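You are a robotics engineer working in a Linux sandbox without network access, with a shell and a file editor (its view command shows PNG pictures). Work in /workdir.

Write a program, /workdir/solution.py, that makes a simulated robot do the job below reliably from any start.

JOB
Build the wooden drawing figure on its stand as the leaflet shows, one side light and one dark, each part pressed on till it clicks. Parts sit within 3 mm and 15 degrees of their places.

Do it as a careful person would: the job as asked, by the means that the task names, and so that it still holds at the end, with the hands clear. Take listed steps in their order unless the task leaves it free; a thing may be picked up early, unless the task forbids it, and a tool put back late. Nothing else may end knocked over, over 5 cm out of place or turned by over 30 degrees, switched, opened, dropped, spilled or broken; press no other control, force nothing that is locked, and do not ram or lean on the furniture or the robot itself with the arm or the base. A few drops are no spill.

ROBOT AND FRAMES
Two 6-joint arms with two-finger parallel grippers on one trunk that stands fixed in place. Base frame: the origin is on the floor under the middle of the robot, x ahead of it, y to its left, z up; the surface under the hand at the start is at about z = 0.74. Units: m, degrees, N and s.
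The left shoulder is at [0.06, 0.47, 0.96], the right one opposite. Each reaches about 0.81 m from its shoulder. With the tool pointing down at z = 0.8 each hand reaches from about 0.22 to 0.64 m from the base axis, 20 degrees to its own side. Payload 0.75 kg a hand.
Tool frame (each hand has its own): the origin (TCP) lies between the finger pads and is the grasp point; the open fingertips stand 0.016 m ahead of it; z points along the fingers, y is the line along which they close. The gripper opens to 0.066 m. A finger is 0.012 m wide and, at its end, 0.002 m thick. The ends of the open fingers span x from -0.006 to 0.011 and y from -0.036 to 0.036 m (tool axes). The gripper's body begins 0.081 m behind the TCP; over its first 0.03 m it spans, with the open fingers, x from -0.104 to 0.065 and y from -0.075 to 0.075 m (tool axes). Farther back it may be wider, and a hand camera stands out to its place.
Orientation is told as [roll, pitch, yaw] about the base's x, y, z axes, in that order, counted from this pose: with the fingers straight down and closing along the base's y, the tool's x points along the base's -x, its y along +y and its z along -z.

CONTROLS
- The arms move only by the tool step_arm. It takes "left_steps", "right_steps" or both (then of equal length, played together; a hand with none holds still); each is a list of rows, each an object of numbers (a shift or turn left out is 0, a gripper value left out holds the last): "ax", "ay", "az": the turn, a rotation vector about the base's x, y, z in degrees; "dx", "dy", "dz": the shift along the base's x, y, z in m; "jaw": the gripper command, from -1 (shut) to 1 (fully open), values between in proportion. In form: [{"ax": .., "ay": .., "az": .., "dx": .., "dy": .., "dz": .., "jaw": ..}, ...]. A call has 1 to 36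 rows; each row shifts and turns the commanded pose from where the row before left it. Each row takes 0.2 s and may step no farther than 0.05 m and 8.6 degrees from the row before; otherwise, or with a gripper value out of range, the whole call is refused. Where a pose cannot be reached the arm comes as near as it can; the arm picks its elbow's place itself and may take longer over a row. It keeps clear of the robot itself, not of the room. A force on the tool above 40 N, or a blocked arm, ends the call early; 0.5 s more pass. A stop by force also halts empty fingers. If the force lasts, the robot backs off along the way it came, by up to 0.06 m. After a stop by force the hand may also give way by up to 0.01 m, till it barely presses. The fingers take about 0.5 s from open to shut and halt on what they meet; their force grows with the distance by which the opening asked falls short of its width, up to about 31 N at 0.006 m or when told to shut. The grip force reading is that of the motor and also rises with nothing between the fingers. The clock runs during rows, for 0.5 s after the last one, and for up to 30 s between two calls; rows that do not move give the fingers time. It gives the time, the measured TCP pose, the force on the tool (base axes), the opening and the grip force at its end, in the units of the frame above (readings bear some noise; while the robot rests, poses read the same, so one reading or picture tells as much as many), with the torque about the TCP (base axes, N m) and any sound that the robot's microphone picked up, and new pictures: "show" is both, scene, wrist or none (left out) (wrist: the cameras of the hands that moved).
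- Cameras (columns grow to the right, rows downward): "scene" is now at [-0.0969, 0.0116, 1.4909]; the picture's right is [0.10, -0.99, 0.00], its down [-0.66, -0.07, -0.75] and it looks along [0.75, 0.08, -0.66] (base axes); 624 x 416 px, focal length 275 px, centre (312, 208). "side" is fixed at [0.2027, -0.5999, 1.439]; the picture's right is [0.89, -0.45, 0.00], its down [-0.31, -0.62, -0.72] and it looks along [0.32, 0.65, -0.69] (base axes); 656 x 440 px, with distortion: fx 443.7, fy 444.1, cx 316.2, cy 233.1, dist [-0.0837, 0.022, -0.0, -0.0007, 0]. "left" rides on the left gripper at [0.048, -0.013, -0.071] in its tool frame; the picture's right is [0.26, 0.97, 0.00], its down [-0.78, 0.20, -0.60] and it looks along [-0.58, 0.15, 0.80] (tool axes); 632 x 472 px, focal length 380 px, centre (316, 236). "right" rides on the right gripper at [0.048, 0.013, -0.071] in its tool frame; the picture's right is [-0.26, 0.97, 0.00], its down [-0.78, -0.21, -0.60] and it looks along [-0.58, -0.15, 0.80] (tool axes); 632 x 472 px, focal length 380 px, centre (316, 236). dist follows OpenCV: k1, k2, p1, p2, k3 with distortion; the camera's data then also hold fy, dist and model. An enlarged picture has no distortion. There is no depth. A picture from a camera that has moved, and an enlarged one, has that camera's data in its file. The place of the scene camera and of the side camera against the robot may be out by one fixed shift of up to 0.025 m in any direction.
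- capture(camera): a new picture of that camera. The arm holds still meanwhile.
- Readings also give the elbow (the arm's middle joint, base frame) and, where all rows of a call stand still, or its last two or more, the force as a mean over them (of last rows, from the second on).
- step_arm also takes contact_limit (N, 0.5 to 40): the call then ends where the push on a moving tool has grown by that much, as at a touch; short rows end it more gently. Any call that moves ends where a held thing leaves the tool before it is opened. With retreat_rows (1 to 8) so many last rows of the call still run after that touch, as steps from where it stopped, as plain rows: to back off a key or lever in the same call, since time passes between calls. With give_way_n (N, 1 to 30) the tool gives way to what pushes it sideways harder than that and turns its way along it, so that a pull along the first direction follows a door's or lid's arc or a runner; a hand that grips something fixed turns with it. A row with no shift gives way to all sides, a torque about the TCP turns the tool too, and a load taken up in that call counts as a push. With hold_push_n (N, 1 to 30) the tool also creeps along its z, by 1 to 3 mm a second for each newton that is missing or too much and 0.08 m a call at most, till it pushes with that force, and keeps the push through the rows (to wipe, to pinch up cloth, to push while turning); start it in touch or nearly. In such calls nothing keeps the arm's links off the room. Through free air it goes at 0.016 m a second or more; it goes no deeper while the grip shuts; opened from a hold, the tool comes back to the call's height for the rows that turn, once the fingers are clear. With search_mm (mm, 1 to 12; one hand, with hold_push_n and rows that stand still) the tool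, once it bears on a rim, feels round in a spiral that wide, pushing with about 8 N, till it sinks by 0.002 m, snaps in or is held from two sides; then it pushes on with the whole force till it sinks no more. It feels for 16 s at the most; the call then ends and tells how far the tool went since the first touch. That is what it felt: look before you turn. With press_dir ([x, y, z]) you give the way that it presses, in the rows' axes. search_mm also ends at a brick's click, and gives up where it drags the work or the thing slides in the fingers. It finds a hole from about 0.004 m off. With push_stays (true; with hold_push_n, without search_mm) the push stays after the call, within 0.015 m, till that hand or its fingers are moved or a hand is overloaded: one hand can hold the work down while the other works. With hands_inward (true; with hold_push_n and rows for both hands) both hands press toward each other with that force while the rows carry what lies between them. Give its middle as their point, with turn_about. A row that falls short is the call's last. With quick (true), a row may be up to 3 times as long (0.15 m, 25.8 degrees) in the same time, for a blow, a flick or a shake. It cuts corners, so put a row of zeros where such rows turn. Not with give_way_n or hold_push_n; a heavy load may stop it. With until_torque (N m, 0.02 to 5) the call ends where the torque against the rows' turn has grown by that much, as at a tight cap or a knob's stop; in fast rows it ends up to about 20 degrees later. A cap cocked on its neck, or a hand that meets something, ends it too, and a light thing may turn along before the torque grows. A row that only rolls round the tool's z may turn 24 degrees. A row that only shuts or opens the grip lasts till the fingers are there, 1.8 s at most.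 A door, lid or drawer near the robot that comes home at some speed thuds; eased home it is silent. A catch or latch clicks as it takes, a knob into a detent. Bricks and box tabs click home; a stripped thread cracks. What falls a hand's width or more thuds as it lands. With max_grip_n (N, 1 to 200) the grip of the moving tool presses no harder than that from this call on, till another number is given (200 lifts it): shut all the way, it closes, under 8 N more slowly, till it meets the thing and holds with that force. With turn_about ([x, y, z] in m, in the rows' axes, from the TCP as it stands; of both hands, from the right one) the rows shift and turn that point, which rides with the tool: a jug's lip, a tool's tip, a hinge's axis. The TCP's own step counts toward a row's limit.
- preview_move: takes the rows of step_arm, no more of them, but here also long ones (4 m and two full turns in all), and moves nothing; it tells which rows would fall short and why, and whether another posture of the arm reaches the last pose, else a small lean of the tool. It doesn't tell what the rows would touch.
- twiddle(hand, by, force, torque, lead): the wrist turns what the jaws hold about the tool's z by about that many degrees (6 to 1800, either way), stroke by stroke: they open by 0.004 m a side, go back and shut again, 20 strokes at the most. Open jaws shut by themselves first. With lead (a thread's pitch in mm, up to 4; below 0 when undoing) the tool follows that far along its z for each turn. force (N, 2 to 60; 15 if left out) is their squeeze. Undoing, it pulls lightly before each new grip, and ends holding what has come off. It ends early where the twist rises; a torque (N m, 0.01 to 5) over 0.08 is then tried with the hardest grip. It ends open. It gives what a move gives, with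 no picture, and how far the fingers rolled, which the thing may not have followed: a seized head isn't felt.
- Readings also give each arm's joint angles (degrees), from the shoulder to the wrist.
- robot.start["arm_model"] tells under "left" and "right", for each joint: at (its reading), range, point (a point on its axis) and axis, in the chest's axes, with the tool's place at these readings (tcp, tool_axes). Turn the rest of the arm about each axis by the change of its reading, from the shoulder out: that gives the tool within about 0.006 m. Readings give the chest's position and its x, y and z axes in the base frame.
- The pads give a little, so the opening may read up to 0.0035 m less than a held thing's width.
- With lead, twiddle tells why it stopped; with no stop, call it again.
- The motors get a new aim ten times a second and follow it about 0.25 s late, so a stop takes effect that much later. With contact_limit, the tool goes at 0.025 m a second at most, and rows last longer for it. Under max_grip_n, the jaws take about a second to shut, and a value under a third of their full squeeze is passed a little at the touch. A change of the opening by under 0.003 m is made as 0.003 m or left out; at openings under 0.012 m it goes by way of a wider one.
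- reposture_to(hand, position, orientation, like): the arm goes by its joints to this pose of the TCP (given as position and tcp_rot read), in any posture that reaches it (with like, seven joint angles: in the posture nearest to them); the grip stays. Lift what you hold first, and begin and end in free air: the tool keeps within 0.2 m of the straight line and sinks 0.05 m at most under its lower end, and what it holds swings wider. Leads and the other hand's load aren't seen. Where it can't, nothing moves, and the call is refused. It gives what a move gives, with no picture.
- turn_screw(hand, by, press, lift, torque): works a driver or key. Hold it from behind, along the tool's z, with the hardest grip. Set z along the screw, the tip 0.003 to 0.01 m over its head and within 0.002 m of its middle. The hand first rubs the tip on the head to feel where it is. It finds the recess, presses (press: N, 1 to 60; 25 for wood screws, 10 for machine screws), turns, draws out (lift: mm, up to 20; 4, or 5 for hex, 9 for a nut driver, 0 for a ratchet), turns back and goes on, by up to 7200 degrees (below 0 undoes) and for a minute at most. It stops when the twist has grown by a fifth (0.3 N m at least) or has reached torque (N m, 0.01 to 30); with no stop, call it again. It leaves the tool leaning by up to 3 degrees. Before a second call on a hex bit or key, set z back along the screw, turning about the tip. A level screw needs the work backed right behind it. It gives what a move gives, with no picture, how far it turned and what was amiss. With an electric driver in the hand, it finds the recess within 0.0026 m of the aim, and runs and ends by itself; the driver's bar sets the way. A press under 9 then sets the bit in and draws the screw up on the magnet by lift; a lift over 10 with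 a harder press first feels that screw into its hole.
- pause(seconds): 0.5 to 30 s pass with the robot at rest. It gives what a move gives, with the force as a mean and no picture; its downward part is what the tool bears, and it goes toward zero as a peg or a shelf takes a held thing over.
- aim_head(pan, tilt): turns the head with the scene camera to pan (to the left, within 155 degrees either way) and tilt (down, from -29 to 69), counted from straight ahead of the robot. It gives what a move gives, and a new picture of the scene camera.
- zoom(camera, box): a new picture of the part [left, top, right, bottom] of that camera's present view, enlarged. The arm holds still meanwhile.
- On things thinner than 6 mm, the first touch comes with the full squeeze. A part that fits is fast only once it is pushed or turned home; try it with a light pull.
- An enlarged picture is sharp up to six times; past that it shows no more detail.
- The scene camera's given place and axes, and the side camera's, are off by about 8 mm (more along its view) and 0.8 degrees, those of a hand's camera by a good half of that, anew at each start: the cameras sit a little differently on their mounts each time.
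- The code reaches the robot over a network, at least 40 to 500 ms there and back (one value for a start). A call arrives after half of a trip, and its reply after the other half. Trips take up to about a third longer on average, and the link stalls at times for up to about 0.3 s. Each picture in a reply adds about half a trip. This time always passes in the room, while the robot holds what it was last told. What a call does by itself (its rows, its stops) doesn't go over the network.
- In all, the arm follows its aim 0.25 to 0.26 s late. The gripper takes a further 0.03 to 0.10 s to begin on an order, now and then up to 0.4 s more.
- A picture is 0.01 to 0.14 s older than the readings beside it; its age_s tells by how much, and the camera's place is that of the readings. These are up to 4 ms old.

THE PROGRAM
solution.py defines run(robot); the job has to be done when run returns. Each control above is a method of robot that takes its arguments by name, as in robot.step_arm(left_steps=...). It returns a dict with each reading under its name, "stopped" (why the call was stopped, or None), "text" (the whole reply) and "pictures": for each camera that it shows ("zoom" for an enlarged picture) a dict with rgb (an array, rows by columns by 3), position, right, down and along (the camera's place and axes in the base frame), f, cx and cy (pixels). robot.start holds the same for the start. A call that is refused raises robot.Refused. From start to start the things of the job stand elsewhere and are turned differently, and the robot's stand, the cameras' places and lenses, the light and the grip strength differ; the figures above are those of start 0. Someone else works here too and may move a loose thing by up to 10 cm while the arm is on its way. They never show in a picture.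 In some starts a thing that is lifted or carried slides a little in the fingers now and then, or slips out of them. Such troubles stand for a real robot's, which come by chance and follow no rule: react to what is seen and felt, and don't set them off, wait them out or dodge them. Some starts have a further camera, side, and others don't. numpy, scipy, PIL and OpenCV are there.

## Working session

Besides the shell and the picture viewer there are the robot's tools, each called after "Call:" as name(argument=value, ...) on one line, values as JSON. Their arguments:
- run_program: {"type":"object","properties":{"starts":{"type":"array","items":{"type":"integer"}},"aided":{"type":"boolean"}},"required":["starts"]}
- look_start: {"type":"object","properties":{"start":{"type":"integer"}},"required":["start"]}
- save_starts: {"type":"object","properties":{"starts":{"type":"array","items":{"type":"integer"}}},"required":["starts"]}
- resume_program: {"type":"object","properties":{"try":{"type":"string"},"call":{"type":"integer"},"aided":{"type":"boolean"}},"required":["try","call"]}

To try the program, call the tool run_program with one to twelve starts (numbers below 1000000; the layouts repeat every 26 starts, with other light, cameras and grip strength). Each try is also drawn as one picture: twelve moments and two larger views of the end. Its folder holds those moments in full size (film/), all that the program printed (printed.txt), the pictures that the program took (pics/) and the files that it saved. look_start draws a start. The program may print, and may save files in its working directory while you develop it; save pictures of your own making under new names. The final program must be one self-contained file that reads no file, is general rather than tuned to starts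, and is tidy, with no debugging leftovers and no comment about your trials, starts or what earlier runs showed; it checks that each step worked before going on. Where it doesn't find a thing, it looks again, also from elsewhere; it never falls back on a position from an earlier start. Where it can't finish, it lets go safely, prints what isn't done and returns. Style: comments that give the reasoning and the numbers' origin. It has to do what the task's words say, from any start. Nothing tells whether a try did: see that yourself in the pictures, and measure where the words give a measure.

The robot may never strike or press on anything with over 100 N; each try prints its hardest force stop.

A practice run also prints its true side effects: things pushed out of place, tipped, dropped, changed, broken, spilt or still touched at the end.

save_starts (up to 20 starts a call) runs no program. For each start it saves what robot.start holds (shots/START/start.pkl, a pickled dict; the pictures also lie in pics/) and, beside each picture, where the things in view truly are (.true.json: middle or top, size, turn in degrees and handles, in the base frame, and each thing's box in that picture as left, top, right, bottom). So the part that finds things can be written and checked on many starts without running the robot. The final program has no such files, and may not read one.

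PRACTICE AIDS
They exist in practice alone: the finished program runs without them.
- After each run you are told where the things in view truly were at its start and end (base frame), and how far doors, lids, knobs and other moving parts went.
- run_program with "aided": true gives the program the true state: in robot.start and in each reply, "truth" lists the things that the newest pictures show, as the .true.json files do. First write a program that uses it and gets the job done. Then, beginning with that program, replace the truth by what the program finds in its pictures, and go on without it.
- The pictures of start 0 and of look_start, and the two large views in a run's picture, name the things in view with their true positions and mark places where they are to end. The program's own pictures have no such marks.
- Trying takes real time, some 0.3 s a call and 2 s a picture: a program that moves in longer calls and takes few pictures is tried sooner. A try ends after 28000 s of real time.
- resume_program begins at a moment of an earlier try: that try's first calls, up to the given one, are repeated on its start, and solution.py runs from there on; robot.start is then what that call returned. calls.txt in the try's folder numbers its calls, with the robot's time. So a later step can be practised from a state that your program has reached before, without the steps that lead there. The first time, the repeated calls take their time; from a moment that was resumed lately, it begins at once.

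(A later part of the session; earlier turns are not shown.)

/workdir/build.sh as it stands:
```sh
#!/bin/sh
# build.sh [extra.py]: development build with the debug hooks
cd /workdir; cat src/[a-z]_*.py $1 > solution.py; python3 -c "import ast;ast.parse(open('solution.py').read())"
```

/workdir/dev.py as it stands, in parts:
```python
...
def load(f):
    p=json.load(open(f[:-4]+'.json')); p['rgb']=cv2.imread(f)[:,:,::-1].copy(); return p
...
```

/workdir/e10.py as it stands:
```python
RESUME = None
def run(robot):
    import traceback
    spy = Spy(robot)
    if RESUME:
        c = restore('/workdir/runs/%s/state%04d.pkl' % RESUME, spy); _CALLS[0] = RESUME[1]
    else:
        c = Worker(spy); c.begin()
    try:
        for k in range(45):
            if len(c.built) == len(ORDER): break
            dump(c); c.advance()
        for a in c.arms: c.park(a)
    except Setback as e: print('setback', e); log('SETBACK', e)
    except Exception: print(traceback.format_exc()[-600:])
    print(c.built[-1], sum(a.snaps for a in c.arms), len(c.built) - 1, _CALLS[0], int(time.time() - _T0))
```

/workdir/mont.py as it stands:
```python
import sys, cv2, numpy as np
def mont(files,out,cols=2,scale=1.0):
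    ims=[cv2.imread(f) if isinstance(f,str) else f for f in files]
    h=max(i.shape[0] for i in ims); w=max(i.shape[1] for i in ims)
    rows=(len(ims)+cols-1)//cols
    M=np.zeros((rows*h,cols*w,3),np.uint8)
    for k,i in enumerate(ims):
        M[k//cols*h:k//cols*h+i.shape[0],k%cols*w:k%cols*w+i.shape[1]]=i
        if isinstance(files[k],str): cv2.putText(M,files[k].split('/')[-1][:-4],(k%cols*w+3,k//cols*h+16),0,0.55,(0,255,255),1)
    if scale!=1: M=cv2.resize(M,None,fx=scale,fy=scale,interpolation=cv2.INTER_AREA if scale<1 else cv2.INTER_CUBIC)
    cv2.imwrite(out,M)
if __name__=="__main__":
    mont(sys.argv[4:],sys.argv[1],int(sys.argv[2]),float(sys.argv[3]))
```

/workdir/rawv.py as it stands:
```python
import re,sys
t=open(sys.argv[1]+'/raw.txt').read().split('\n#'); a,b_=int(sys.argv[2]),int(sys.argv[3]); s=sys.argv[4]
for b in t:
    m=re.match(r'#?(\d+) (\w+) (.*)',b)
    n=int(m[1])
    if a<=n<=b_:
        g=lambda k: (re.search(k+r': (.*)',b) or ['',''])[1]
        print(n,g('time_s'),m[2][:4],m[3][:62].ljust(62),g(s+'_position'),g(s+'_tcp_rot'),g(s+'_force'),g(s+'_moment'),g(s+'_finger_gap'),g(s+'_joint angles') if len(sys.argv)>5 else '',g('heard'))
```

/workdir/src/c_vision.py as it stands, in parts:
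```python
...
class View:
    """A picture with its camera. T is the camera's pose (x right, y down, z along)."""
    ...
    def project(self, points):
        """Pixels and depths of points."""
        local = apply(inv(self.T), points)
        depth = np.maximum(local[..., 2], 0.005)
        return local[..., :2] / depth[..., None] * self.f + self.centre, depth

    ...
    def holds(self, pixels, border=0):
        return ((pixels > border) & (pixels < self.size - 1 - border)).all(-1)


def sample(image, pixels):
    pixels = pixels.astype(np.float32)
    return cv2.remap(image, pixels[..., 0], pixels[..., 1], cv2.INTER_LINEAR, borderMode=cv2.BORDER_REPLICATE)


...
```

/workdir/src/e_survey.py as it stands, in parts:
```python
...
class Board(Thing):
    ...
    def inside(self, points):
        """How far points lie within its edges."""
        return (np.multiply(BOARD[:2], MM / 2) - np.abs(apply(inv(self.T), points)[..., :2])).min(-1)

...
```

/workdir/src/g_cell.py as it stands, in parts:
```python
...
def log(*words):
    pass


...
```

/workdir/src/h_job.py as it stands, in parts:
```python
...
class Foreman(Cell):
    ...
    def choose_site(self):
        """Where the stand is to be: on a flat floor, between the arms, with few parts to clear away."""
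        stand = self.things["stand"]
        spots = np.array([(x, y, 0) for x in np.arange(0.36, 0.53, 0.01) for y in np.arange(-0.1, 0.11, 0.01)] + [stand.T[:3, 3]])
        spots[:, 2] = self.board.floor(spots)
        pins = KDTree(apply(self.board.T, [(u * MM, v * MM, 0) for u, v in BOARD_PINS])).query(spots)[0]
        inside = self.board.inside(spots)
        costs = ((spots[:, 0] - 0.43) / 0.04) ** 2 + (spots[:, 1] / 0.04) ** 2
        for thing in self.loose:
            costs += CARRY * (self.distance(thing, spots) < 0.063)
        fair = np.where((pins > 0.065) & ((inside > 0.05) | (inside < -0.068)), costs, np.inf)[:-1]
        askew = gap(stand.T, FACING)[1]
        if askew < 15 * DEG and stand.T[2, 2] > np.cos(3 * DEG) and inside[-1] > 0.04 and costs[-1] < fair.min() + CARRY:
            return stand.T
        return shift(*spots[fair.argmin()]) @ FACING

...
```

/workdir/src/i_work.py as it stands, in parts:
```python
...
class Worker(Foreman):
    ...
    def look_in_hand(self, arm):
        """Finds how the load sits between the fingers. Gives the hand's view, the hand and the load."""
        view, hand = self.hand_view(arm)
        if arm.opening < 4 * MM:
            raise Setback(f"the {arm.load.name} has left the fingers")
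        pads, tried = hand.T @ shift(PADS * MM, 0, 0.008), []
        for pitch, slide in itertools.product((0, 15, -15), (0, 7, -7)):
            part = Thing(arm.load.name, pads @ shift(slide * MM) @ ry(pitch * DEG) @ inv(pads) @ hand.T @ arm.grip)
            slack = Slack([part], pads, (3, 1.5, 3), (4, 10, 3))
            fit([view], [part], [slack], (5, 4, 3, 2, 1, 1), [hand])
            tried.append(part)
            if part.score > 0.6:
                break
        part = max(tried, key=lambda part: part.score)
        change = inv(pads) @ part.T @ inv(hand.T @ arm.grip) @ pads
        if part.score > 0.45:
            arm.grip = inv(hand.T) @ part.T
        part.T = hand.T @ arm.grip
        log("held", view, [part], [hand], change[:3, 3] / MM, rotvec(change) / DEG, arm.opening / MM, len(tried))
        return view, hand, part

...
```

```bash
cd /workdir && python3 - <<'EOF'
def sub(path, old, new, count=1):
    s=open(path).read(); assert old in s, (path, old); open(path,'w').write(s.replace(old,new,count))
h='src/h_job.py'
sub(h,"""and inside[-1] > 0.04 and costs""","""and not -0.056 < inside[-1] < 0.04 and costs""")
i='src/i_work.py'
sub(i,"""            tried.append(part)
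            if part.score > 0.6:
                break
        part = max(tried, key=lambda part: part.score)
""","""            tried.append(part)
            if part.score > 0.55:
                break
        part = max(tried, key=lambda part: part.score + 0.1 * (part is tried[0]))
""")
sub(i,"(5, 4, 3, 2, 1, 1), [hand])","(5, 4, 3, 2, 1, 1), [hand, *self.figure])")
EOF
./build.sh e10.py
```

```text
(no output)
```

Call:
run_program(starts=[4,7,9])

```text
start 4: the program ran to its end; ended at 271 s after 163 calls; force stops 1, the hardest at 40 N; side effects: none; picture: runs/026_start4/film.png
truly, at the start (base frame, m): weighted figure stand middle [0.462, 0.07, 0.83], turned -90.0 degrees; light foot middle [0.348, 0.091, 0.758], turned -30.0 degrees; light shin middle [0.276, 0.313, 0.749], turned 112.0 degrees; light thigh middle [0.461, 0.21, 0.759], turned 131.0 degrees; dark foot middle [0.364, -0.023, 0.758], turned -10.0 degrees; dark shin middle [0.358, -0.073, 0.757], turned 19.0 degrees; dark thigh middle [0.324, -0.189, 0.759], turned 162.0 degrees; hips middle [0.562, 0.096, 0.764], turned 89.0 degrees; chest middle [0.442, -0.283, 0.755], turned 171.0 degrees; head middle [0.527, 0.29, 0.772], turned -90.0 degrees; light upper arm middle [0.587, 0.017, 0.748], turned -50.0 degrees; light forearm middle [0.412, 0.322, 0.755], turned -14.0 degrees; light hand middle [0.349, 0.346, 0.755], turned 24.0 degrees; dark upper arm middle [0.428, -0.046, 0.757], turned -46.0 degrees; dark forearm middle [0.467, -0.099, 0.755], turned -2.0 degrees; dark hand middle [0.61, 0.095, 0.746], turned 132.0 degrees
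truly, at the end (base frame, m): weighted figure stand middle [0.462, 0.071, 0.83], turned -90.0 degrees; light foot middle [0.452, 0.089, 0.781], turned -89.0 degrees; light shin middle [0.276, 0.313, 0.749], turned 112.0 degrees; light thigh middle [0.461, 0.21, 0.759], turned 131.0 degrees; dark foot middle [0.452, 0.052, 0.782], turned -92.0 degrees; dark shin middle [0.358, -0.073, 0.757], turned 19.0 degrees; dark thigh middle [0.324, -0.189, 0.759], turned 162.0 degrees; hips middle [0.562, 0.096, 0.764], turned 89.0 degrees; chest middle [0.442, -0.283, 0.755], turned 171.0 degrees; head middle [0.527, 0.29, 0.772], turned -90.0 degrees; light upper arm middle [0.587, 0.017, 0.748], turned -50.0 degrees; light forearm middle [0.412, 0.323, 0.755], turned -14.0 degrees; light hand middle [0.349, 0.346, 0.755], turned 24.0 degrees; dark upper arm middle [0.428, -0.046, 0.757], turned -46.0 degrees; dark forearm middle [0.467, -0.099, 0.755], turned -2.0 degrees; dark hand middle [0.61, 0.095, 0.746], turned 132.0 degrees
, in drive
    reply = self.step(rows[:36], **options)
  File "solution.py", line 665, in step
    return self.note(self.robot.step_arm(**{self.name + "_steps": rows}, **options))
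                     ~~~~~~~~~~~~~~~~~~~^^^^^^^^^^^^^^^^^^^^^^^^^^^^^^^^^^^^^^^^^^^
  File "solution.py", line 2019, in f
    r = getattr(s._r, n)(**k); _CALLS[0] += 1
           ~~~~~~~~~~~~^^
Refused: row 1 steps farther than a row can; nothing moved

light foot 1 1 162 447

start 7: the program ran to its end; ended at 93 s after 53 calls; force stops 0; side effects: none; picture: runs/026_start7/film.png
truly, at the start (base frame, m): weighted figure stand middle [0.462, -0.08, 0.83], turned -90.0 degrees; light foot middle [0.595, -0.125, 0.749], turned -37.0 degrees; light shin middle [0.44, 0.14, 0.757], turned -41.0 degrees; light thigh middle [0.344, 0.2, 0.759], turned 99.0 degrees; dark foot middle [0.34, -0.303, 0.758], turned 46.0 degrees; dark shin middle [0.457, -0.318, 0.757], turned -88.0 degrees; dark thigh middle [0.624, -0.265, 0.75], turned -148.0 degrees; hips middle [0.555, -0.022, 0.764], turned -96.0 degrees; chest middle [0.326, -0.438, 0.755], turned 173.0 degrees; head middle [0.527, 0.14, 0.772], turned -90.0 degrees; light upper arm middle [0.274, -0.191, 0.748], turned 173.0 degrees; light forearm middle [0.52, 0.19, 0.755], turned -11.0 degrees; light hand middle [0.606, 0.147, 0.746], turned -54.0 degrees; dark upper arm middle [0.464, -0.209, 0.757], turned 180.0 degrees; dark forearm middle [0.396, -0.306, 0.755], turned 60.0 degrees; dark hand middle [0.491, -0.348, 0.755], turned 151.0 degrees
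truly, at the end (base frame, m): weighted figure stand middle [0.381, 0.006, 0.83], turned -90.0 degrees; light foot middle [0.399, -0.193, 0.758], turned 2.0 degrees; light shin middle [0.44, 0.14, 0.757], turned -41.0 degrees; light thigh middle [0.344, 0.2, 0.759], turned 99.0 degrees; dark foot middle [0.34, -0.303, 0.758], turned 46.0 degrees; dark shin middle [0.457, -0.318, 0.757], turned -88.0 degrees; dark thigh middle [0.624, -0.265, 0.75], turned -148.0 degrees; hips middle [0.555, -0.022, 0.764], turned -96.0 degrees; chest middle [0.326, -0.438, 0.755], turned 173.0 degrees; head middle [0.527, 0.14, 0.772], turned -90.0 degrees; light upper arm middle [0.274, -0.191, 0.748], turned 173.0 degrees; light forearm middle [0.52, 0.19, 0.755], turned -11.0 degrees; light hand middle [0.606, 0.147, 0.746], turned -54.0 degrees; dark upper arm middle [0.464, -0.209, 0.757], turned 180.0 degrees; dark forearm middle [0.396, -0.306, 0.755], turned 60.0 degrees; dark hand middle [0.491, -0.348, 0.755], turned 151.0 degrees
setback a move was stopped: out of reach
stand 0 0 53 148

start 9: the program crashed; ended at 6 s after 9 calls; force stops 0; side effects: none; picture: runs/026_start9/film.png
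truly, at the start (base frame, m): weighted figure stand middle [0.462, -0.03, 0.83], turned -90.0 degrees; light foot middle [0.285, 0.026, 0.749], turned 89.0 degrees; light shin middle [0.411, 0.124, 0.757], turned 6.0 degrees; light thigh middle [0.275, 0.228, 0.75], turned -178.0 degrees; dark foot middle [0.358, -0.121, 0.758], turned -168.0 degrees; dark shin middle [0.417, -0.161, 0.757], turned -87.0 degrees; dark thigh middle [0.501, -0.19, 0.759], turned -164.0 degrees; hips middle [0.473, 0.3, 0.755], turned 169.0 degrees; chest middle [0.459, -0.365, 0.755], turned -32.0 degrees; head middle [0.527, 0.19, 0.772], turned -90.0 degrees; light upper arm middle [0.555, -0.025, 0.757], turned -25.0 degrees; light forearm middle [0.478, 0.175, 0.755], turned 28.0 degrees; light hand middle [0.559, 0.232, 0.755], turned 118.0 degrees; dark upper arm middle [0.366, -0.049, 0.757], turned 86.0 degrees; dark forearm middle [0.386, -0.232, 0.755], turned 3.0 degrees; dark hand middle [0.302, -0.053, 0.746], turned 36.0 degrees
truly, at the end (base frame, m): weighted figure stand middle [0.462, -0.03, 0.83], turned -90.0 degrees; light foot middle [0.285, 0.026, 0.749], turned 89.0 degrees; light shin middle [0.411, 0.124, 0.757], turned 6.0 degrees; light thigh middle [0.275, 0.228, 0.75], turned -178.0 degrees; dark foot middle [0.358, -0.121, 0.758], turned -168.0 degrees; dark shin middle [0.417, -0.161, 0.757], turned -87.0 degrees; dark thigh middle [0.501, -0.19, 0.759], turned -164.0 degrees; hips middle [0.473, 0.3, 0.755], turned 169.0 degrees; chest middle [0.459, -0.365, 0.755], turned -32.0 degrees; head middle [0.527, 0.19, 0.772], turned -90.0 degrees; light upper arm middle [0.555, -0.025, 0.757], turned -25.0 degrees; light forearm middle [0.478,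 0.175, 0.755], turned 28.0 degrees; light hand middle [0.559, 0.232, 0.755], turned 118.0 degrees; dark upper arm middle [0.366, -0.049, 0.757], turned 86.0 degrees; dark forearm middle [0.386, -0.232, 0.755], turned 3.0 degrees; dark hand middle [0.302, -0.053, 0.746], turned 36.0 degrees
Traceback (most recent call last):
  File "solution.py", line 2052, in run
    c = Worker(spy); c.begin()
                     ~~~~~~~^^
  File "solution.py", line 1506, in begin
    raise Setback("the kit's board is not in sight")
<run_path>.Setback: the kit's board is not in sight
```

```bash
cd /workdir && grep -v "   d0" runs/026_start4/log.txt | tail -52 | cut -c1-230; echo; tail -12 runs/026_start7/log.txt | cut -c1-300
```

```text
c95 297s 62p held d040 dafo:0.66 [-0.6 -1.6 -3.5] [-8.0 -10.5 0.1] 41.80 1
c97 305s 62p look right d041 dath:0.81 [-1.5 0.6 7.6] [1.1 3.0 -0.3]
c99 309s 62p look right d042 dath:0.66 [-1.1 0.7 8.2] [1.2 3.2 -0.3]
c100 311s 62p put down [-0.2 0.3 3.8] [2.1 1.0 8.2]
c104 318s 63p look right d043 dath:0.84 ch:0.74 dafo:0.81 [3.0 -2.0 7.2] [1.1 4.6 0.2]
c104 319s 63p STEP dark foot right 5.43 True False [-0.0 7.7 -6.4] [0.1 -6.4 -7.7]
c106 327s 64p look right d044 dash:0.81 dafa:0.76 daupar:0.83 dafo:0.64 bo:0.87 [-1.3 -8.1 1.3] [-3.5 0.2 0.2]
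c109 332s 64p look right d045 dash:0.88 dafa:0.74 dafo:0.33 [0.4 -9.8 1.9] [-3.2 0.2 1.1]
c109 332s 64p miss [1.7 2.0 -29.4] [0.4 -0.4 0.7] tips 25.49 [0.9 0.2 -0.1]
c110 334s 64p miss [-0.8 1.1 -11.9] [-0.2 0.1 -0.4] tips 9.94 [1.4 0.6 0.1]
c112 337s 64p look right d046 dafa:0.82 dafo:0.83 [1.3 -10.3 1.5] [-3.3 -0.3 1.1]
c112 337s 64p miss [3.4 -0.4 1.5] [1.1 -4.3 -0.8] tips 2.17 [1.5 0.2 -0.2]
c114 342s 64p look right d047 dafa:0.81 dafo:0.75 [1.3 -10.5 2.2] [-3.2 -0.9 1.2]
c114 342s 64p miss [3.5 -0.3 1.1] [0.2 -4.9 -0.2] tips 2.84 [0.5 1.0 -0.4]
c116 345s 64p look right d048 dafa:0.76 dafo:0.62 [1.1 -10.7 3.1] [-3.5 -0.4 0.9]
c116 345s 64p miss [1.1 0.1 0.2] [0.2 3.7 0.4] tips 2.87 [0.4 0.7 -0.5]
c118 350s 64p closed 42.50 43.63
c120 355s 64p held d049 dafo:0.82 [-0.1 -0.0 -2.0] [0.7 -4.4 0.7] 42.50 1
c123 372s 66p look left d050 st:0.73 lith:0.75 liupar:0.79 hi:0.74 lifo:0.53 dafa:0.83 daupar:0.81 [-7.7 6.3 -5.2] [-1.4 -0.2 -0.9]
c126 378s 66p held d051 dafo:0.86 [-1.9 -0.5 1.8] [-1.8 0.5 -1.0] 42.50 1
c126 378s 67p sight [4.6 1.3 37.0] [1.8 0.2 1.5] inhand [0.4 -0.0 -0.6] [0.2 -0.8 -0.2] off [1.1 -3.0 0.7] [-1.5 -0.5 -0.3] site [459.6 72.9 750.6] [0.3 -0.4 -89.8]
c127 382s 67p lower 26.00 [1.3 0.2 24.9] [-10.7 -12.3 2.9] [-0.1 0.6 0.6]
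c128 383s 67p lower 20.00 [-0.5 1.2 21.0] [-7.8 -8.5 3.1] [-0.6 0.4 0.1]
c131 388s 67p held d055 dafo:0.83 [-0.3 0.0 0.7] [-0.3 0.3 0.1] 42.50 1
c131 388s 68p sight [-0.7 1.9 20.6] [-0.3 -0.0 0.1] inhand [0.3 -0.4 -0.7] [-1.1 0.6 -0.7] off [1.7 -3.2 0.4] [-0.8 -1.2 0.2] site [459.6 72.9 750.6] [0.3 -0.4 -89.8]
c132 390s 68p lower 15.00 [2.1 -0.9 11.4] [4.3 2.8 2.4] [-0.2 1.4 1.5]
c133 392s 68p lower 10.50 [-0.3 -1.0 11.6] [-11.4 -11.7 3.5] [0.3 1.2 0.9]
c136 396s 68p held d059 dafo:0.83 [-0.4 0.3 0.7] [0.9 -0.5 0.6] 42.50 1
c136 396s 68p sight [-1.0 -0.8 11.8] [0.7 1.4 -0.8] inhand [0.2 -0.1 -0.4] [-0.2 0.1 -0.1] off [1.9 -3.5 0.3] [-0.4 -2.1 -0.1] site [459.9 73.0 750.6] [0.3 -0.4 -89.8]
c137 398s 68p lower 5.00 [-0.2 -0.4 6.2] [-11.9 -9.7 3.4] [0.5 1.1 0.3]
c138 401s 68p lower 0.00 [-1.2 0.1 6.5] [-14.9 -16.0 10.3] [0.5 0.6 -1.5]
c139 403s 68p lower 20.00 [-1.1 2.7 20.3] [5.0 5.7 -6.4] [-0.8 0.0 -1.5]
c140 406s 68p lower 15.00 [0.6 -0.0 12.8] [1.6 2.1 3.6] [-0.7 0.3 -0.4]
c141 407s 68p lower 10.50 [1.2 -0.8 9.3] [-11.0 -12.1 4.1] [-0.3 0.8 0.2]
c144 411s 68p held d063 dafo:0.79 [-0.3 0.1 0.2] [0.5 1.4 0.1] 42.50 1
c144 412s 69p sight [1.6 -1.3 9.4] [0.5 -1.0 -0.8] inhand [0.2 -0.0 -0.3] [0.0 -0.1 0.2] off [1.9 -3.8 0.2] [-0.2 -2.6 -0.2] site [460.1 73.0 750.6] [0.3 -0.4 -89.7]
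c145 414s 69p lower 20.00 [-0.1 -0.0 19.7] [-0.7 0.8 -6.3] [-0.3 0.8 0.4]
c146 416s 69p lower 15.00 [-1.0 0.6 15.9] [-7.3 -8.7 3.8] [-0.6 0.3 -0.1]
c147 418s 69p lower 10.50 [0.6 -0.4 9.2] [2.3 1.1 3.3] [-0.4 0.6 0.6]
c150 422s 69p held d067 dafo:0.78 [-0.3 0.0 0.4] [-0.0 0.3 -0.3] 42.50 1
c150 422s 69p sight [0.9 -0.8 8.3] [0.1 0.2 -0.0] inhand [0.2 -0.0 -0.3] [0.0 -0.7 0.2] off [2.1 -3.7 0.5] [-0.2 -2.6 -0.1] site [460.2 73.1 750.6] [0.3 -0.4 -89.7]
c151 425s 69p lower 5.00 [0.7 -0.3 8.0] [-8.8 -10.4 3.7] [-0.1 0.9 -0.9]
c152 427s 69p lower 0.00 [-0.7 -0.1 1.8] [-10.4 -11.9 6.8] [-0.1 0.6 -1.5]
c155 432s 70p held d071 dafo:0.66 [0.5 0.4 -0.7] [-1.8 -8.0 -0.4] 42.50 1
c155 433s 70p sight [-1.9 -1.9 2.1] [-1.0 8.8 -0.1] inhand [-0.2 -0.3 0.8] [1.0 -3.1 -0.2] off [1.3 -3.6 0.9] [-0.6 -0.3 1.3] site [460.3 73.1 750.6] [0.3 -0.4 -89.4]
c156 435s 70p push 4 [-2.0 -1.6 1.8] [-11.7 -13.3 11.3] 42.50
c157 437s 70p push 7 [-2.2 -1.6 1.7] [-5.0 -7.6 15.0] 42.50
c158 440s 70p push 10 [-2.2 -1.5 1.5] [-10.7 -12.7 18.9] 42.50
c159 441s 70p push 13 [-2.4 -1.5 1.4] [-6.8 -9.9 21.1] 42.50
c160 443s 70p push 16 [-2.6 -1.4 1.3] [2.8 -2.4 26.0] 42.50
c161 445s 70p push 19 [-2.7 -1.4 1.2] [0.3 -4.3 30.2] 42.50
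c162 446s 70p reply step_arm stopped in row 1 (right hand): the force on the tool passed its limit at 40 N (the readings are from after the stop); the commanded pose is now the measured one ['stops so far: 1, the hardest at 40 N',

c37 116s 36p miss [-0.9 -1.7 -11.0] [0.2 -0.2 -0.0] tips 9.36 [-0.4 1.3 0.2]
c39 120s 36p look right d012 lifo:0.80 [-3.1 -5.3 -0.1] [-1.4 0.7 0.8]
c39 120s 36p miss [-1.8 2.7 -1.6] [0.3 0.8 -0.1] tips 2.62 [-0.2 0.3 -1.0]
c41 123s 36p look right d013 lifo:0.83 [-3.0 -5.3 -0.3] [-1.4 0.7 0.8]
c41 123s 36p miss [-1.6 1.5 -1.1] [0.0 -0.1 -0.1] tips 2.27 [-0.2 -0.4 -1.5]
c43 125s 36p closed 14.10 20.14
c45 130s 36p held d014 lifo:0.62 [2.3 -2.9 -0.1] [-2.0 25.8 -2.5] 14.10 4
c47 138s 37p look right d015 dash:0.46 daupar:0.48 [-2.1 -8.9 -1.5] [0.4 1.2 -0.2]
c49 142s 37p look right d016 dafa:0.54 dash:0.53 daupar:0.48 [-1.8 -9.5 -2.1] [0.5 0.8 0.2]
c50 144s 37p put down [-0.1 -0.9 7.0] [-8.6 -12.1 25.9]
c53 148s 37p reply step_arm None ["right hand out of reach, approached as far as the arm can: row 2 (row 2: the arm would meet the robot's body; short by 0.013 m and 0.0 degrees)"]
c53 148s 37p SETBACK a move was stopped: out of reach
```

```bash
cd /workdir && ls runs/026_start9/pics; python3 mont.py v/a.png 3 0.6 runs/026_start9/pics/*zoom.png
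```

```text
000_left.json
000_left.png
000_right.json
000_right.png
000_scene.json
000_scene.png
000_side.json
000_side.png
003_scene.json
003_scene.png
004_zoom.json
004_zoom.png
005_zoom.json
005_zoom.png
006_zoom.json
006_zoom.png
007_zoom.json
007_zoom.png
008_zoom.json
008_zoom.png
009_zoom.json
009_zoom.png
```

View /workdir/v/a.png

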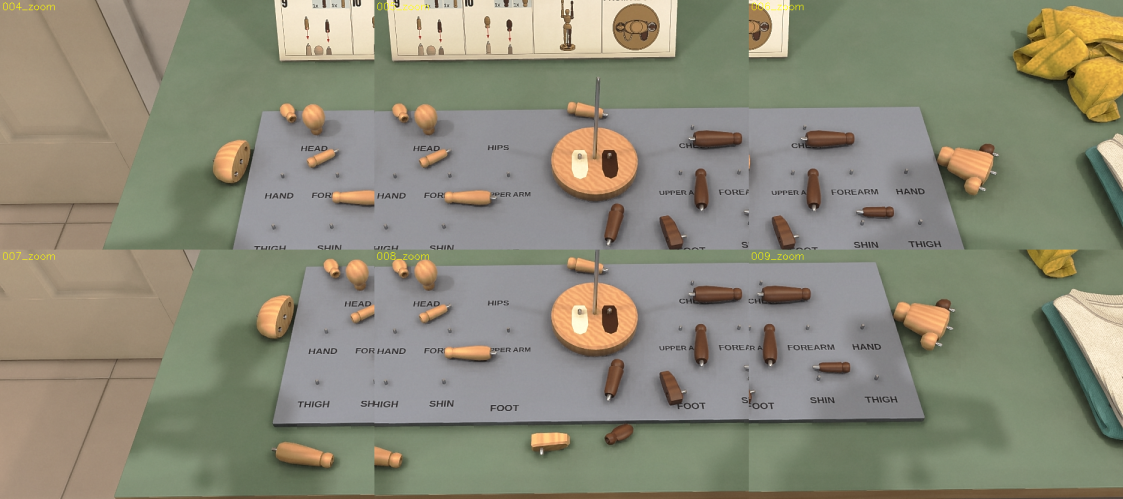

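```bash
cd /workdir && export OMP_NUM_THREADS=1 OPENBLAS_NUM_THREADS=1 && ls shots | tr '\n' ' ' && cat > t4.py <<'EOF'
from dev import *
for s in sorted(map(int,os.listdir('shots'))):
    st=pickle.load(open(f'shots/{s}/start.pkl','rb')); out=[]
    for cam in ('scene','left','right'):
        v=View(st['pictures'][cam])
        x,y=np.meshgrid(np.arange(.25,.68,.004),np.arange(-.45,.45,.004)); P=np.stack([x,y,0*x+.745],-1)
        px,d=v.project(P); ok=v.holds(px,2); c=np.log(sample(v.rgb,px)[ok]+8)
        rg,bg=c[:,0]-c[:,1],c[:,2]-c[:,1]
        H,e0,e1=np.histogram2d(rg,bg,bins=60,range=[[-.4,.2],[-.4,.2]]); H=cv2.GaussianBlur(H,(0,0),1.2); pk=[]
        for k in range(2):
            i,j=np.unravel_index(H.argmax(),H.shape); m=(np.hypot(rg-e0[i]-.005,bg-e1[j]-.005)<.03); pk.append((np.median(bg[m]),np.median(rg[m]),np.exp(np.median(c[m,1]))-8)); H[max(0,i-8):i+9,max(0,j-8):j+9]=0
        pk.sort(); out.append(' '.join('(%5.2f %5.2f %3d)'%(p[1],p[0],p[2]) for p in pk))
    print(s,' | '.join(out))
EOF
python3 t4.py
```

```text
0 1 10 11 12 13 14 15 16 17 18 19 2 26 27 28 29 3 30 31 32 33 34 35 36 37 38 39 4 40 41 42 43 44 45 5 6 7 8 9 0 (-0.09 -0.16 119) ( 0.02  0.06 123) | (-0.12 -0.13 149) (-0.02  0.08 158) | (-0.12 -0.14 138) (-0.02  0.07 142)
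1 (-0.12 -0.17 121) (-0.01  0.05 123) | (-0.11 -0.16 133) (-0.01  0.06 134) | (-0.13 -0.15 126) (-0.03  0.07 128)
2 (-0.16 -0.13 123) (-0.04  0.09 130) | (-0.10 -0.14 147) (-0.01  0.08 157) | (-0.10 -0.14 137) (-0.01  0.07 131)
3 (-0.11 -0.17 132) (-0.00  0.04 134) | (-0.11 -0.15 161) (-0.02  0.07 163) | (-0.08 -0.20 128) ( 0.01  0.01 128)
4 (-0.12 -0.15 122) (-0.01  0.07 128) | (-0.03 -0.17 141) ( 0.07  0.04 138) | (-0.13 -0.14 154) (-0.04  0.11 163)
5 (-0.11 -0.18 124) (-0.01  0.04 125) | (-0.11 -0.18 170) (-0.01  0.04 173) | (-0.10 -0.17 139) (-0.00  0.04 143)
6 (-0.14 -0.17 127) (-0.03  0.05 130) | (-0.10 -0.15 131) (-0.01  0.07 133) | (-0.10 -0.16 140) ( 0.00  0.05 143)
7 (-0.11 -0.16 132) (-0.00  0.06 134) | (-0.14 -0.14 147) (-0.04  0.08 145) | (-0.12 -0.14 125) (-0.02  0.08 130)
8 (-0.12 -0.18 128) (-0.01  0.04 134) | (-0.14 -0.14 138) (-0.05  0.08 142) | (-0.13 -0.16 143) (-0.03  0.06 147)
9 (-0.10 -0.21 126) ( 0.01  0.01 129) | (-0.10 -0.16 132) (-0.01  0.06 137) | (-0.11 -0.17 145) (-0.00  0.04 139)
10 (-0.18 -0.12 114) (-0.07  0.10 118) | (-0.13 -0.12 111) (-0.04  0.09 113) | (-0.13 -0.11 137) (-0.03  0.10 140)
11 (-0.11 -0.15 131) (-0.01  0.07 140) | (-0.15 -0.10 144) (-0.06  0.12 155) | (-0.10 -0.15 127) ( 0.00  0.06 129)
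12 (-0.13 -0.17 116) (-0.02  0.06 121) | (-0.12 -0.16 155) (-0.03  0.06 156) | (-0.09 -0.17 147) ( 0.01  0.05 160)
13 (-0.16 -0.14 115) (-0.05  0.08 119) | (-0.12 -0.14 139) (-0.05  0.15 165) | (-0.13 -0.18 106) (-0.03  0.04 112)
14 (-0.12 -0.14 118) (-0.01  0.07 124) | (-0.10 -0.13 136) (-0.01  0.09 146) | (-0.13 -0.12 139) (-0.03  0.10 145)
15 (-0.15 -0.15 116) (-0.04  0.08 124) | (-0.13 -0.13 113) (-0.03  0.09 125) | (-0.10 -0.17 130) (-0.00  0.04 127)
16 (-0.12 -0.15 109) (-0.01  0.07 112) | (-0.12 -0.15 128) (-0.03  0.07 140) | (-0.12 -0.14 143) (-0.02  0.07 143)
17 (-0.10 -0.14 148) (-0.01  0.07 153) | (-0.10 -0.16 136) (-0.01  0.05 141) | (-0.11 -0.16 117) (-0.00  0.06 122)
18 (-0.05 -0.20 119) ( 0.06  0.03 124) | (-0.08 -0.18 128) ( 0.02  0.04 140) | (-0.18 -0.11 150) (-0.08  0.11 143)
19 (-0.16 -0.11 119) (-0.04  0.12 123) | (-0.13 -0.15 133) (-0.05  0.16 149) | (-0.12 -0.10 126) (-0.02  0.11 131)
26 (-0.11 -0.22 112) ( 0.01  0.03 115) | (-0.10 -0.18 133) (-0.00  0.04 137) | (-0.07 -0.20 138) ( 0.03  0.01 138)
27 (-0.12 -0.16 144) (-0.02  0.06 144) | (-0.08 -0.18 120) ( 0.02  0.04 122) | (-0.11 -0.13 128) (-0.01  0.08 131)
28 (-0.13 -0.19 121) (-0.02  0.05 128) | (-0.19 -0.09 138) (-0.10  0.13 148) | (-0.13 -0.14 143) (-0.03  0.07 145)
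29 (-0.13 -0.16 129) (-0.02  0.05 130) | (-0.08 -0.14 134) ( 0.02  0.07 139) | (-0.14 -0.11 137) (-0.04  0.10 138)
30 (-0.14 -0.13 128) (-0.04  0.09 132) | (-0.15 -0.08 160) (-0.05  0.13 164) | (-0.08 -0.15 139) ( 0.01  0.07 143)
31 (-0.14 -0.13 160) (-0.04  0.09 160) | (-0.11 -0.14 158) (-0.01  0.08 154) | (-0.13 -0.13 122) (-0.03  0.09 128)
32 (-0.13 -0.13 134) (-0.03  0.08 139) | (-0.10 -0.14 144) (-0.01  0.08 153) | (-0.12 -0.16 147) (-0.02  0.05 144)
33 (-0.12 -0.16 122) (-0.02  0.06 124) | (-0.13 -0.13 125) (-0.03  0.09 131) | (-0.11 -0.15 127) (-0.01  0.06 129)
34 (-0.12 -0.15 135) (-0.02  0.06 140) | (-0.09 -0.15 148) ( 0.00  0.06 152) | (-0.11 -0.17 131) (-0.00  0.04 137)
35 (-0.08 -0.17 123) ( 0.03  0.04 124) | (-0.12 -0.13 123) (-0.02  0.08 126) | (-0.12 -0.14 137) (-0.01  0.07 137)
36 (-0.12 -0.18 108) (-0.01  0.05 112) | (-0.11 -0.14 147) (-0.02  0.08 154) | (-0.16 -0.15 119) (-0.06  0.06 121)
37 (-0.12 -0.17 116) (-0.01  0.06 119) | (-0.11 -0.15 131) (-0.01  0.06 138) | (-0.12 -0.14 142) (-0.03  0.07 146)
38 (-0.12 -0.16 115) (-0.01  0.07 120) | (-0.12 -0.13 142) (-0.04  0.14 164) | (-0.12 -0.13 149) (-0.03  0.08 160)
39 (-0.14 -0.16 115) (-0.02  0.06 117) | (-0.14 -0.12 125) (-0.05  0.10 131) | (-0.11 -0.12 136) (-0.01  0.09 135)
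40 (-0.11 -0.18 109) ( 0.00  0.05 114) | (-0.10 -0.17 138) (-0.01  0.05 141) | (-0.10 -0.13 126) (-0.00  0.09 130)
41 (-0.11 -0.16  85) ( 0.00  0.08  87) | (-0.14 -0.12 142) (-0.04  0.09 140) | (-0.14 -0.11 145) (-0.04  0.11 149)
42 (-0.13 -0.16 137) (-0.03  0.06 141) | (-0.08 -0.17 130) ( 0.01  0.05 140) | (-0.12 -0.15 145) (-0.02  0.06 142)
43 (-0.09 -0.18 115) ( 0.02  0.05 119) | (-0.14 -0.13 140) (-0.04  0.08 147) | ( 0.07 -0.06  36) (-0.01  0.07 147)
44 (-0.10 -0.18 128) ( 0.00  0.04 129) | (-0.11 -0.14 131) (-0.01  0.08 135) | (-0.13 -0.14 145) (-0.03  0.08 143)
45 (-0.15 -0.19 122) (-0.04  0.04 128) | (-0.10 -0.15 157) (-0.02  0.08 163) | (-0.10 -0.19 129) ( 0.00  0.02 131)
```

```bash
cd /workdir && python3 mont.py v/a.png 3 0.6 runs/026_start4/d06[5-7].jpg runs/026_start4/d07[2-4].jpg; python3 rawv.py runs/026_start4 147 163 right | grep -v "zoom\|capt" | cut -c1-210; tail -1 runs/026_start4/log.txt
```

```text
147 257.8 step {'right_steps': ('2 rows', [-0.0038, -0.0042, -0.0118], None)} [0.4469, 0.0492, 0.7939] [-1.8, -40.2, 90.1] [2.3, 1.1, 3.3] [-0.04, 0.09, 0.06] 0.0425  
151 260.6 step {'right_steps': ('2 rows', [0.0031, 0.0032, 0.0009], None)}    [0.4468, 0.0489, 0.7923] [-1.8, -40.1, 90.0] [-8.8, -10.4, 3.7] [-0.01, 0.07, 0.11] 0.0425  
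152 261.8 step {'right_steps': ('2 rows', [0.0002, 0.0007, -0.0063], None)}   [0.4471, 0.0503, 0.7861] [-1.8, -40.0, 90.2] [-10.4, -11.9, 6.8] [-0.05, 0.04, -0.06] 0.0425  
156 264.5 step {'right_steps': ('1 rows', [-0.0033, -0.0037, -0.0121], None)} [0.4472, 0.0504, 0.7858] [-1.8, -39.9, 90.7] [-11.7, -13.3, 11.3] [0.04, -0.19, -0.07] 0.0425  
157 265.5 step {'right_steps': ('1 rows', [-0.0026, -0.0029, -0.009], None)}  [0.4473, 0.0506, 0.7857] [-1.6, -40.0, 90.6] [-5.0, -7.6, 15.0] [-0.14, -0.08, 0.06] 0.0425  
158 266.5 step {'right_steps': ('1 rows', [-0.0027, -0.003, -0.0089], None)}  [0.4474, 0.0506, 0.7855] [-1.6, -40.0, 90.7] [-10.7, -12.7, 18.9] [0.05, -0.3, -0.17] 0.0425  
159 267.4 step {'right_steps': ('1 rows', [-0.0028, -0.0031, -0.0088], None)} [0.4474, 0.0507, 0.7854] [-1.6, -40.1, 90.7] [-6.8, -9.9, 21.1] [0.05, -0.18, 0.0] 0.0425  
160 268.4 step {'right_steps': ('1 rows', [-0.0029, -0.0031, -0.0087], None)} [0.4475, 0.0509, 0.7852] [-1.7, -40.2, 90.8] [2.8, -2.4, 26.0] [-0.15, -0.18, -0.05] 0.0425  
161 269.4 step {'right_steps': ('1 rows', [-0.0029, -0.0032, -0.0087], None)} [0.4475, 0.051, 0.7851] [-1.7, -40.2, 90.8] [0.3, -4.3, 30.2] [-0.04, -0.19, 0.03] 0.0425  
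162 270.4 step {'right_steps': ('1 rows', [0, 0, 0], 0.5606060606060606)}     [0.4476, 0.052, 0.7861] [-1.8, -40.4, 90.7] [7.8, 7.1, -0.8] [-0.11, 0.14, 0.04] 0.0515  
c162 446s 70p reply step_arm stopped in row 1 (right hand): the force on the tool passed its limit at 40 N (the readings are from after the stop); the commanded pose is now the measured one ['stops so far: 1, the hardest at 40 N', 'stopped in row 1 (right hand): the force on the tool passed its limit at 40 N (the readings are from after the stop); the commanded pose is now the measured one']
```

View /workdir/v/a.png

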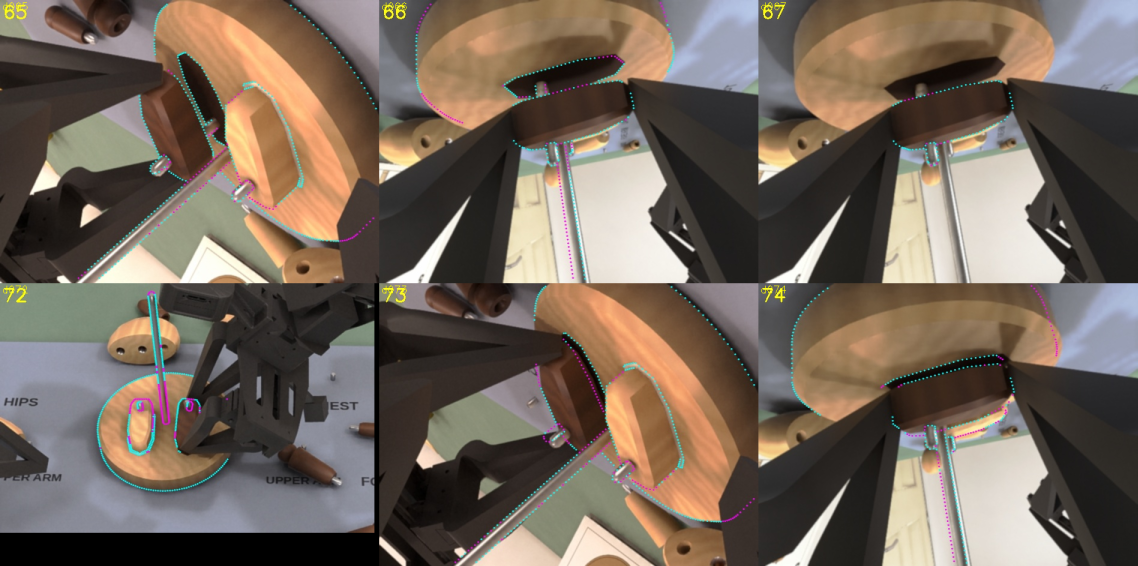

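```bash
cd /workdir && python3 rawv.py runs/026_start7 45 54 right j | grep -v "zoom\|capt" | cut -c1-250; grep -n "elbow" runs/026_start7/raw.txt | tail -4; grep STEP runs/026_start7/log.txt runs/026_start4/log.txt; grep -n "push\|BUILT\|heard" runs/026_start4/log.txt | head -12 | cut -c1-200; cat t3.py | head -40
```

```text
46 86.5 step {'right_steps': ('16 rows', [-0.2087, -0.0683, -0.0149], None) [0.3851, -0.1959, 0.8073] [-10.1, -70.3, -2.9] [3.4, 6.1, -6.8] [-0.03, 0.21, 0.02] 0.0141 [66.0, 39.8, 0.0, 118.5, -92.1, 68.1, 153.2] 
48 88.4 step {'right_steps': ('4 rows', [-0.0006, 0.0045, -0.0332], None)}  [0.3843, -0.1939, 0.7819] [-7.5, -71.0, -4.1] [-2.0, -4.9, 5.8] [-0.08, 0.26, -0.02] 0.0141 [66.1, 44.6, 0.0, 117.6, -95.2, 68.4, 158.5] 
50 90.0 step {'right_steps': ('3 rows', [0.0012, -0.0002, -0.0144], None)}  [0.3844, -0.1931, 0.7771] [-8.1, -71.6, -3.3] [-8.6, -12.1, 25.9] [0.32, 2.6, 0.91] 0.0141 [66.3, 45.8, 0.0, 117.1, -95.8, 69.1, 159.3] 
51 91.4 step {'right_steps': ('1 rows', [0, 0, 0], -0.29999999999999993)}   [0.3843, -0.193, 0.7774] [-8.1, -71.6, -3.3] [-0.3, 1.6, -1.4] [-0.06, -0.01, -0.05] 0.023 [66.3, 45.8, 0.0, 117.0, -95.8, 69.1, 159.3] 
52 92.2 step {'right_steps': ('1 rows', [-0.0007, -0.002, 0.0125], None)}   [0.3843, -0.193, 0.7774] [-8.1, -71.6, -3.4] [-0.2, -0.9, -4.3] [0.03, -0.09, -0.01] 0.023 [66.3, 45.8, 0.0, 117.0, -95.7, 69.1, 159.3] 
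53 93.2 step {'right_steps': ('8 rows', [-0.0757, 0.0152, 0.0147], None)}   [0.3838, -0.1938, 0.7771] [-8.2, -71.5, -3.5] [1.2, 1.1, -5.3] [0.05, 0.01, -0.03] 0.023 [66.3, 45.8, 0.0, 117.0, -95.5, 69.1, 159.2] 
745:left_elbow: [-0.0131, 0.457, 1.257]
753:right_elbow: [0.1628, -0.2351, 1.1261]
767:left_elbow: [-0.0131, 0.457, 1.257]
775:right_elbow: [0.1629, -0.2351, 1.1271]
runs/026_start7/log.txt:c9 35s 25p STEP stand right 0.03 True False [0.0 2.6 -9.7] [0.0 9.7 2.6]
runs/026_start7/log.txt:c31 99s 35p STEP light foot right 29.15 False True [6.8 -1.4 -7.2] [-7.2 0.7 -6.9]
runs/026_start4/log.txt:c11 48s 34p STEP light foot left 8.89 False False [3.8 6.6 -6.4] [-3.2 -5.6 -7.7]
runs/026_start4/log.txt:c36 128s 37p STEP light foot left 5.09 True False [0.1 -7.0 -7.2] [0.1 7.2 -7.0]
runs/026_start4/log.txt:c74 227s 47p STEP dark foot right 5.77 False False [-0.0 -0.0 -10.0] [-8.7 5.0 -0.0]
runs/026_start4/log.txt:c77 245s 54p STEP dark foot right 9.01 False False [1.5 -0.9 -9.8] [8.5 -4.9 1.7]
runs/026_start4/log.txt:c79 259s 60p STEP dark foot right 6.46 False False [-2.2 1.3 -9.7] [-8.4 4.8 2.6]
runs/026_start4/log.txt:c104 319s 63p STEP dark foot right 5.43 True False [-0.0 7.7 -6.4] [0.1 -6.4 -7.7]
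59:c71 216s 42p reply step_arm None ['heard: snap']
60:c71 216s 42p push 4 [0.1 -0.2 -0.3] [-8.9 3.1 11.0] 42.80
61:c74 222s 42p BUILT light foot 1 1
143:c156 435s 70p push 4 [-2.0 -1.6 1.8] [-11.7 -13.3 11.3] 42.50
144:c157 437s 70p push 7 [-2.2 -1.6 1.7] [-5.0 -7.6 15.0] 42.50
145:c158 440s 70p push 10 [-2.2 -1.5 1.5] [-10.7 -12.7 18.9] 42.50
146:c159 441s 70p push 13 [-2.4 -1.5 1.4] [-6.8 -9.9 21.1] 42.50
147:c160 443s 70p push 16 [-2.6 -1.4 1.3] [2.8 -2.4 26.0] 42.50
148:c161 445s 70p push 19 [-2.7 -1.4 1.2] [0.3 -4.3 30.2] 42.50
from dev import *
c=cell('states/start4/state.pkl'); A={a.name:a for a in c.arms}
D=[e for s in (4,7,16) for e in pickle.load(open(f'runs/021_start{s}/data.pkl','rb'))]
for j in range(6):
    X=[];Y=[]
    for n,lean,dd,q0,way,goal,aim,q,sag,play,err in D:
        if way[j] and (q[j]-q0[j])*way[j]>.06*DEG and abs(goal[j]-q0[j])>.25*DEG:
            J=A[n].jacobian(q)[2,j]
            X.append([1,way[j],J,abs(J)*way[j]]); Y.append((aim[j]-q[j]-sag[j]-way[j]*play[j])/DEG)
    X=np.array(X);Y=np.array(Y); w=np.linalg.lstsq(X,Y,rcond=None)[0]
    print(j,len(Y),w,'rms',np.sqrt((Y**2).mean()).round(3),(Y-X@w).std().round(3),'J',X[:,2].min().round(2),X[:,2].max().round(2))
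```

```bash
cd /workdir && sed -n 61,80p runs/026_start4/log.txt | cut -c1-250; python3 mont.py v/a.png 3 0.6 runs/026_start4/d03[4-9].jpg
```

```text
c74 222s 42p BUILT light foot 1 1
c74 227s 47p STEP dark foot right 5.77 False False [-0.0 -0.0 -10.0] [-8.7 5.0 -0.0]
c77 239s 48p look right d033 lish:0.80 st:0.70 daupar:0.72 lith:0.74 dafo:0.57 lifo:0.27 bo:0.93 [-1.1 -3.1 2.1] [-2.6 0.9 0.1]
c77 241s 50p stock doubtful ['light shin', 'dark foot'] light shin:1.48 dark foot:1.35 MISSING []
c77 245s 54p STEP dark foot right 9.01 False False [1.5 -0.9 -9.8] [8.5 -4.9 1.7]
c79 253s 55p look right d034 st:0.74 daupar:0.76 lith:0.79 dafa:0.75 hi:0.76 lifo:0.28 dafo:0.44 bo:0.82 [-1.3 -4.6 0.4] [-2.0 2.3 0.2]
c79 255s 56p stock doubtful ['dark upper arm', 'dark forearm', 'dark foot'] dark forearm:1.47 dark upper arm:1.40 dark foot:1.35 MISSING []
c79 259s 60p STEP dark foot right 6.46 False False [-2.2 1.3 -9.7] [-8.4 4.8 2.6]
c81 269s 61p look right d035 dath:0.82 dash:0.81 daupar:0.86 dafo:0.86 [-0.1 -2.0 7.1] [3.2 0.1 0.7]
c84 274s 61p look right d036 dash:0.81 daupar:0.80 dafo:0.85 [-0.1 -3.0 4.0] [3.4 0.5 1.0]
c84 274s 61p miss [-1.6 3.8 -27.9] [2.9 -0.9 1.9] tips 24.61 [-0.3 0.4 0.5]
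c85 275s 61p miss [1.0 -0.9 -12.6] [0.3 -0.1 0.0] tips 12.70 [0.0 -0.0 0.0]
c87 278s 61p look right d037 dash:0.65 dafo:0.69 [-0.0 -2.6 3.4] [3.1 0.7 1.0]
c87 278s 61p miss [1.5 2.9 -2.4] [-1.1 7.6 -0.1] tips 3.57 [-1.4 -0.2 -1.5]
c89 282s 61p look right d038 dash:0.57 dafo:0.61 [-0.2 -2.3 4.0] [3.0 0.2 0.9]
c89 282s 61p miss [2.2 1.6 -2.3] [-1.7 -0.4 -1.2] tips 3.92 [-1.5 -1.0 -1.5]
c91 287s 62p look right d039 dash:0.59 dafo:0.61 [0.0 -2.0 4.8] [3.0 0.1 0.9]
c91 287s 62p miss [2.6 2.2 -3.4] [-0.5 1.0 0.0] tips 4.36 [-1.5 -1.4 -1.5]
c93 292s 62p closed 42.10 42.79
c95 297s 62p held d040 dafo:0.66 [-0.6 -1.6 -3.5] [-8.0 -10.5 0.1] 41.80 1
```

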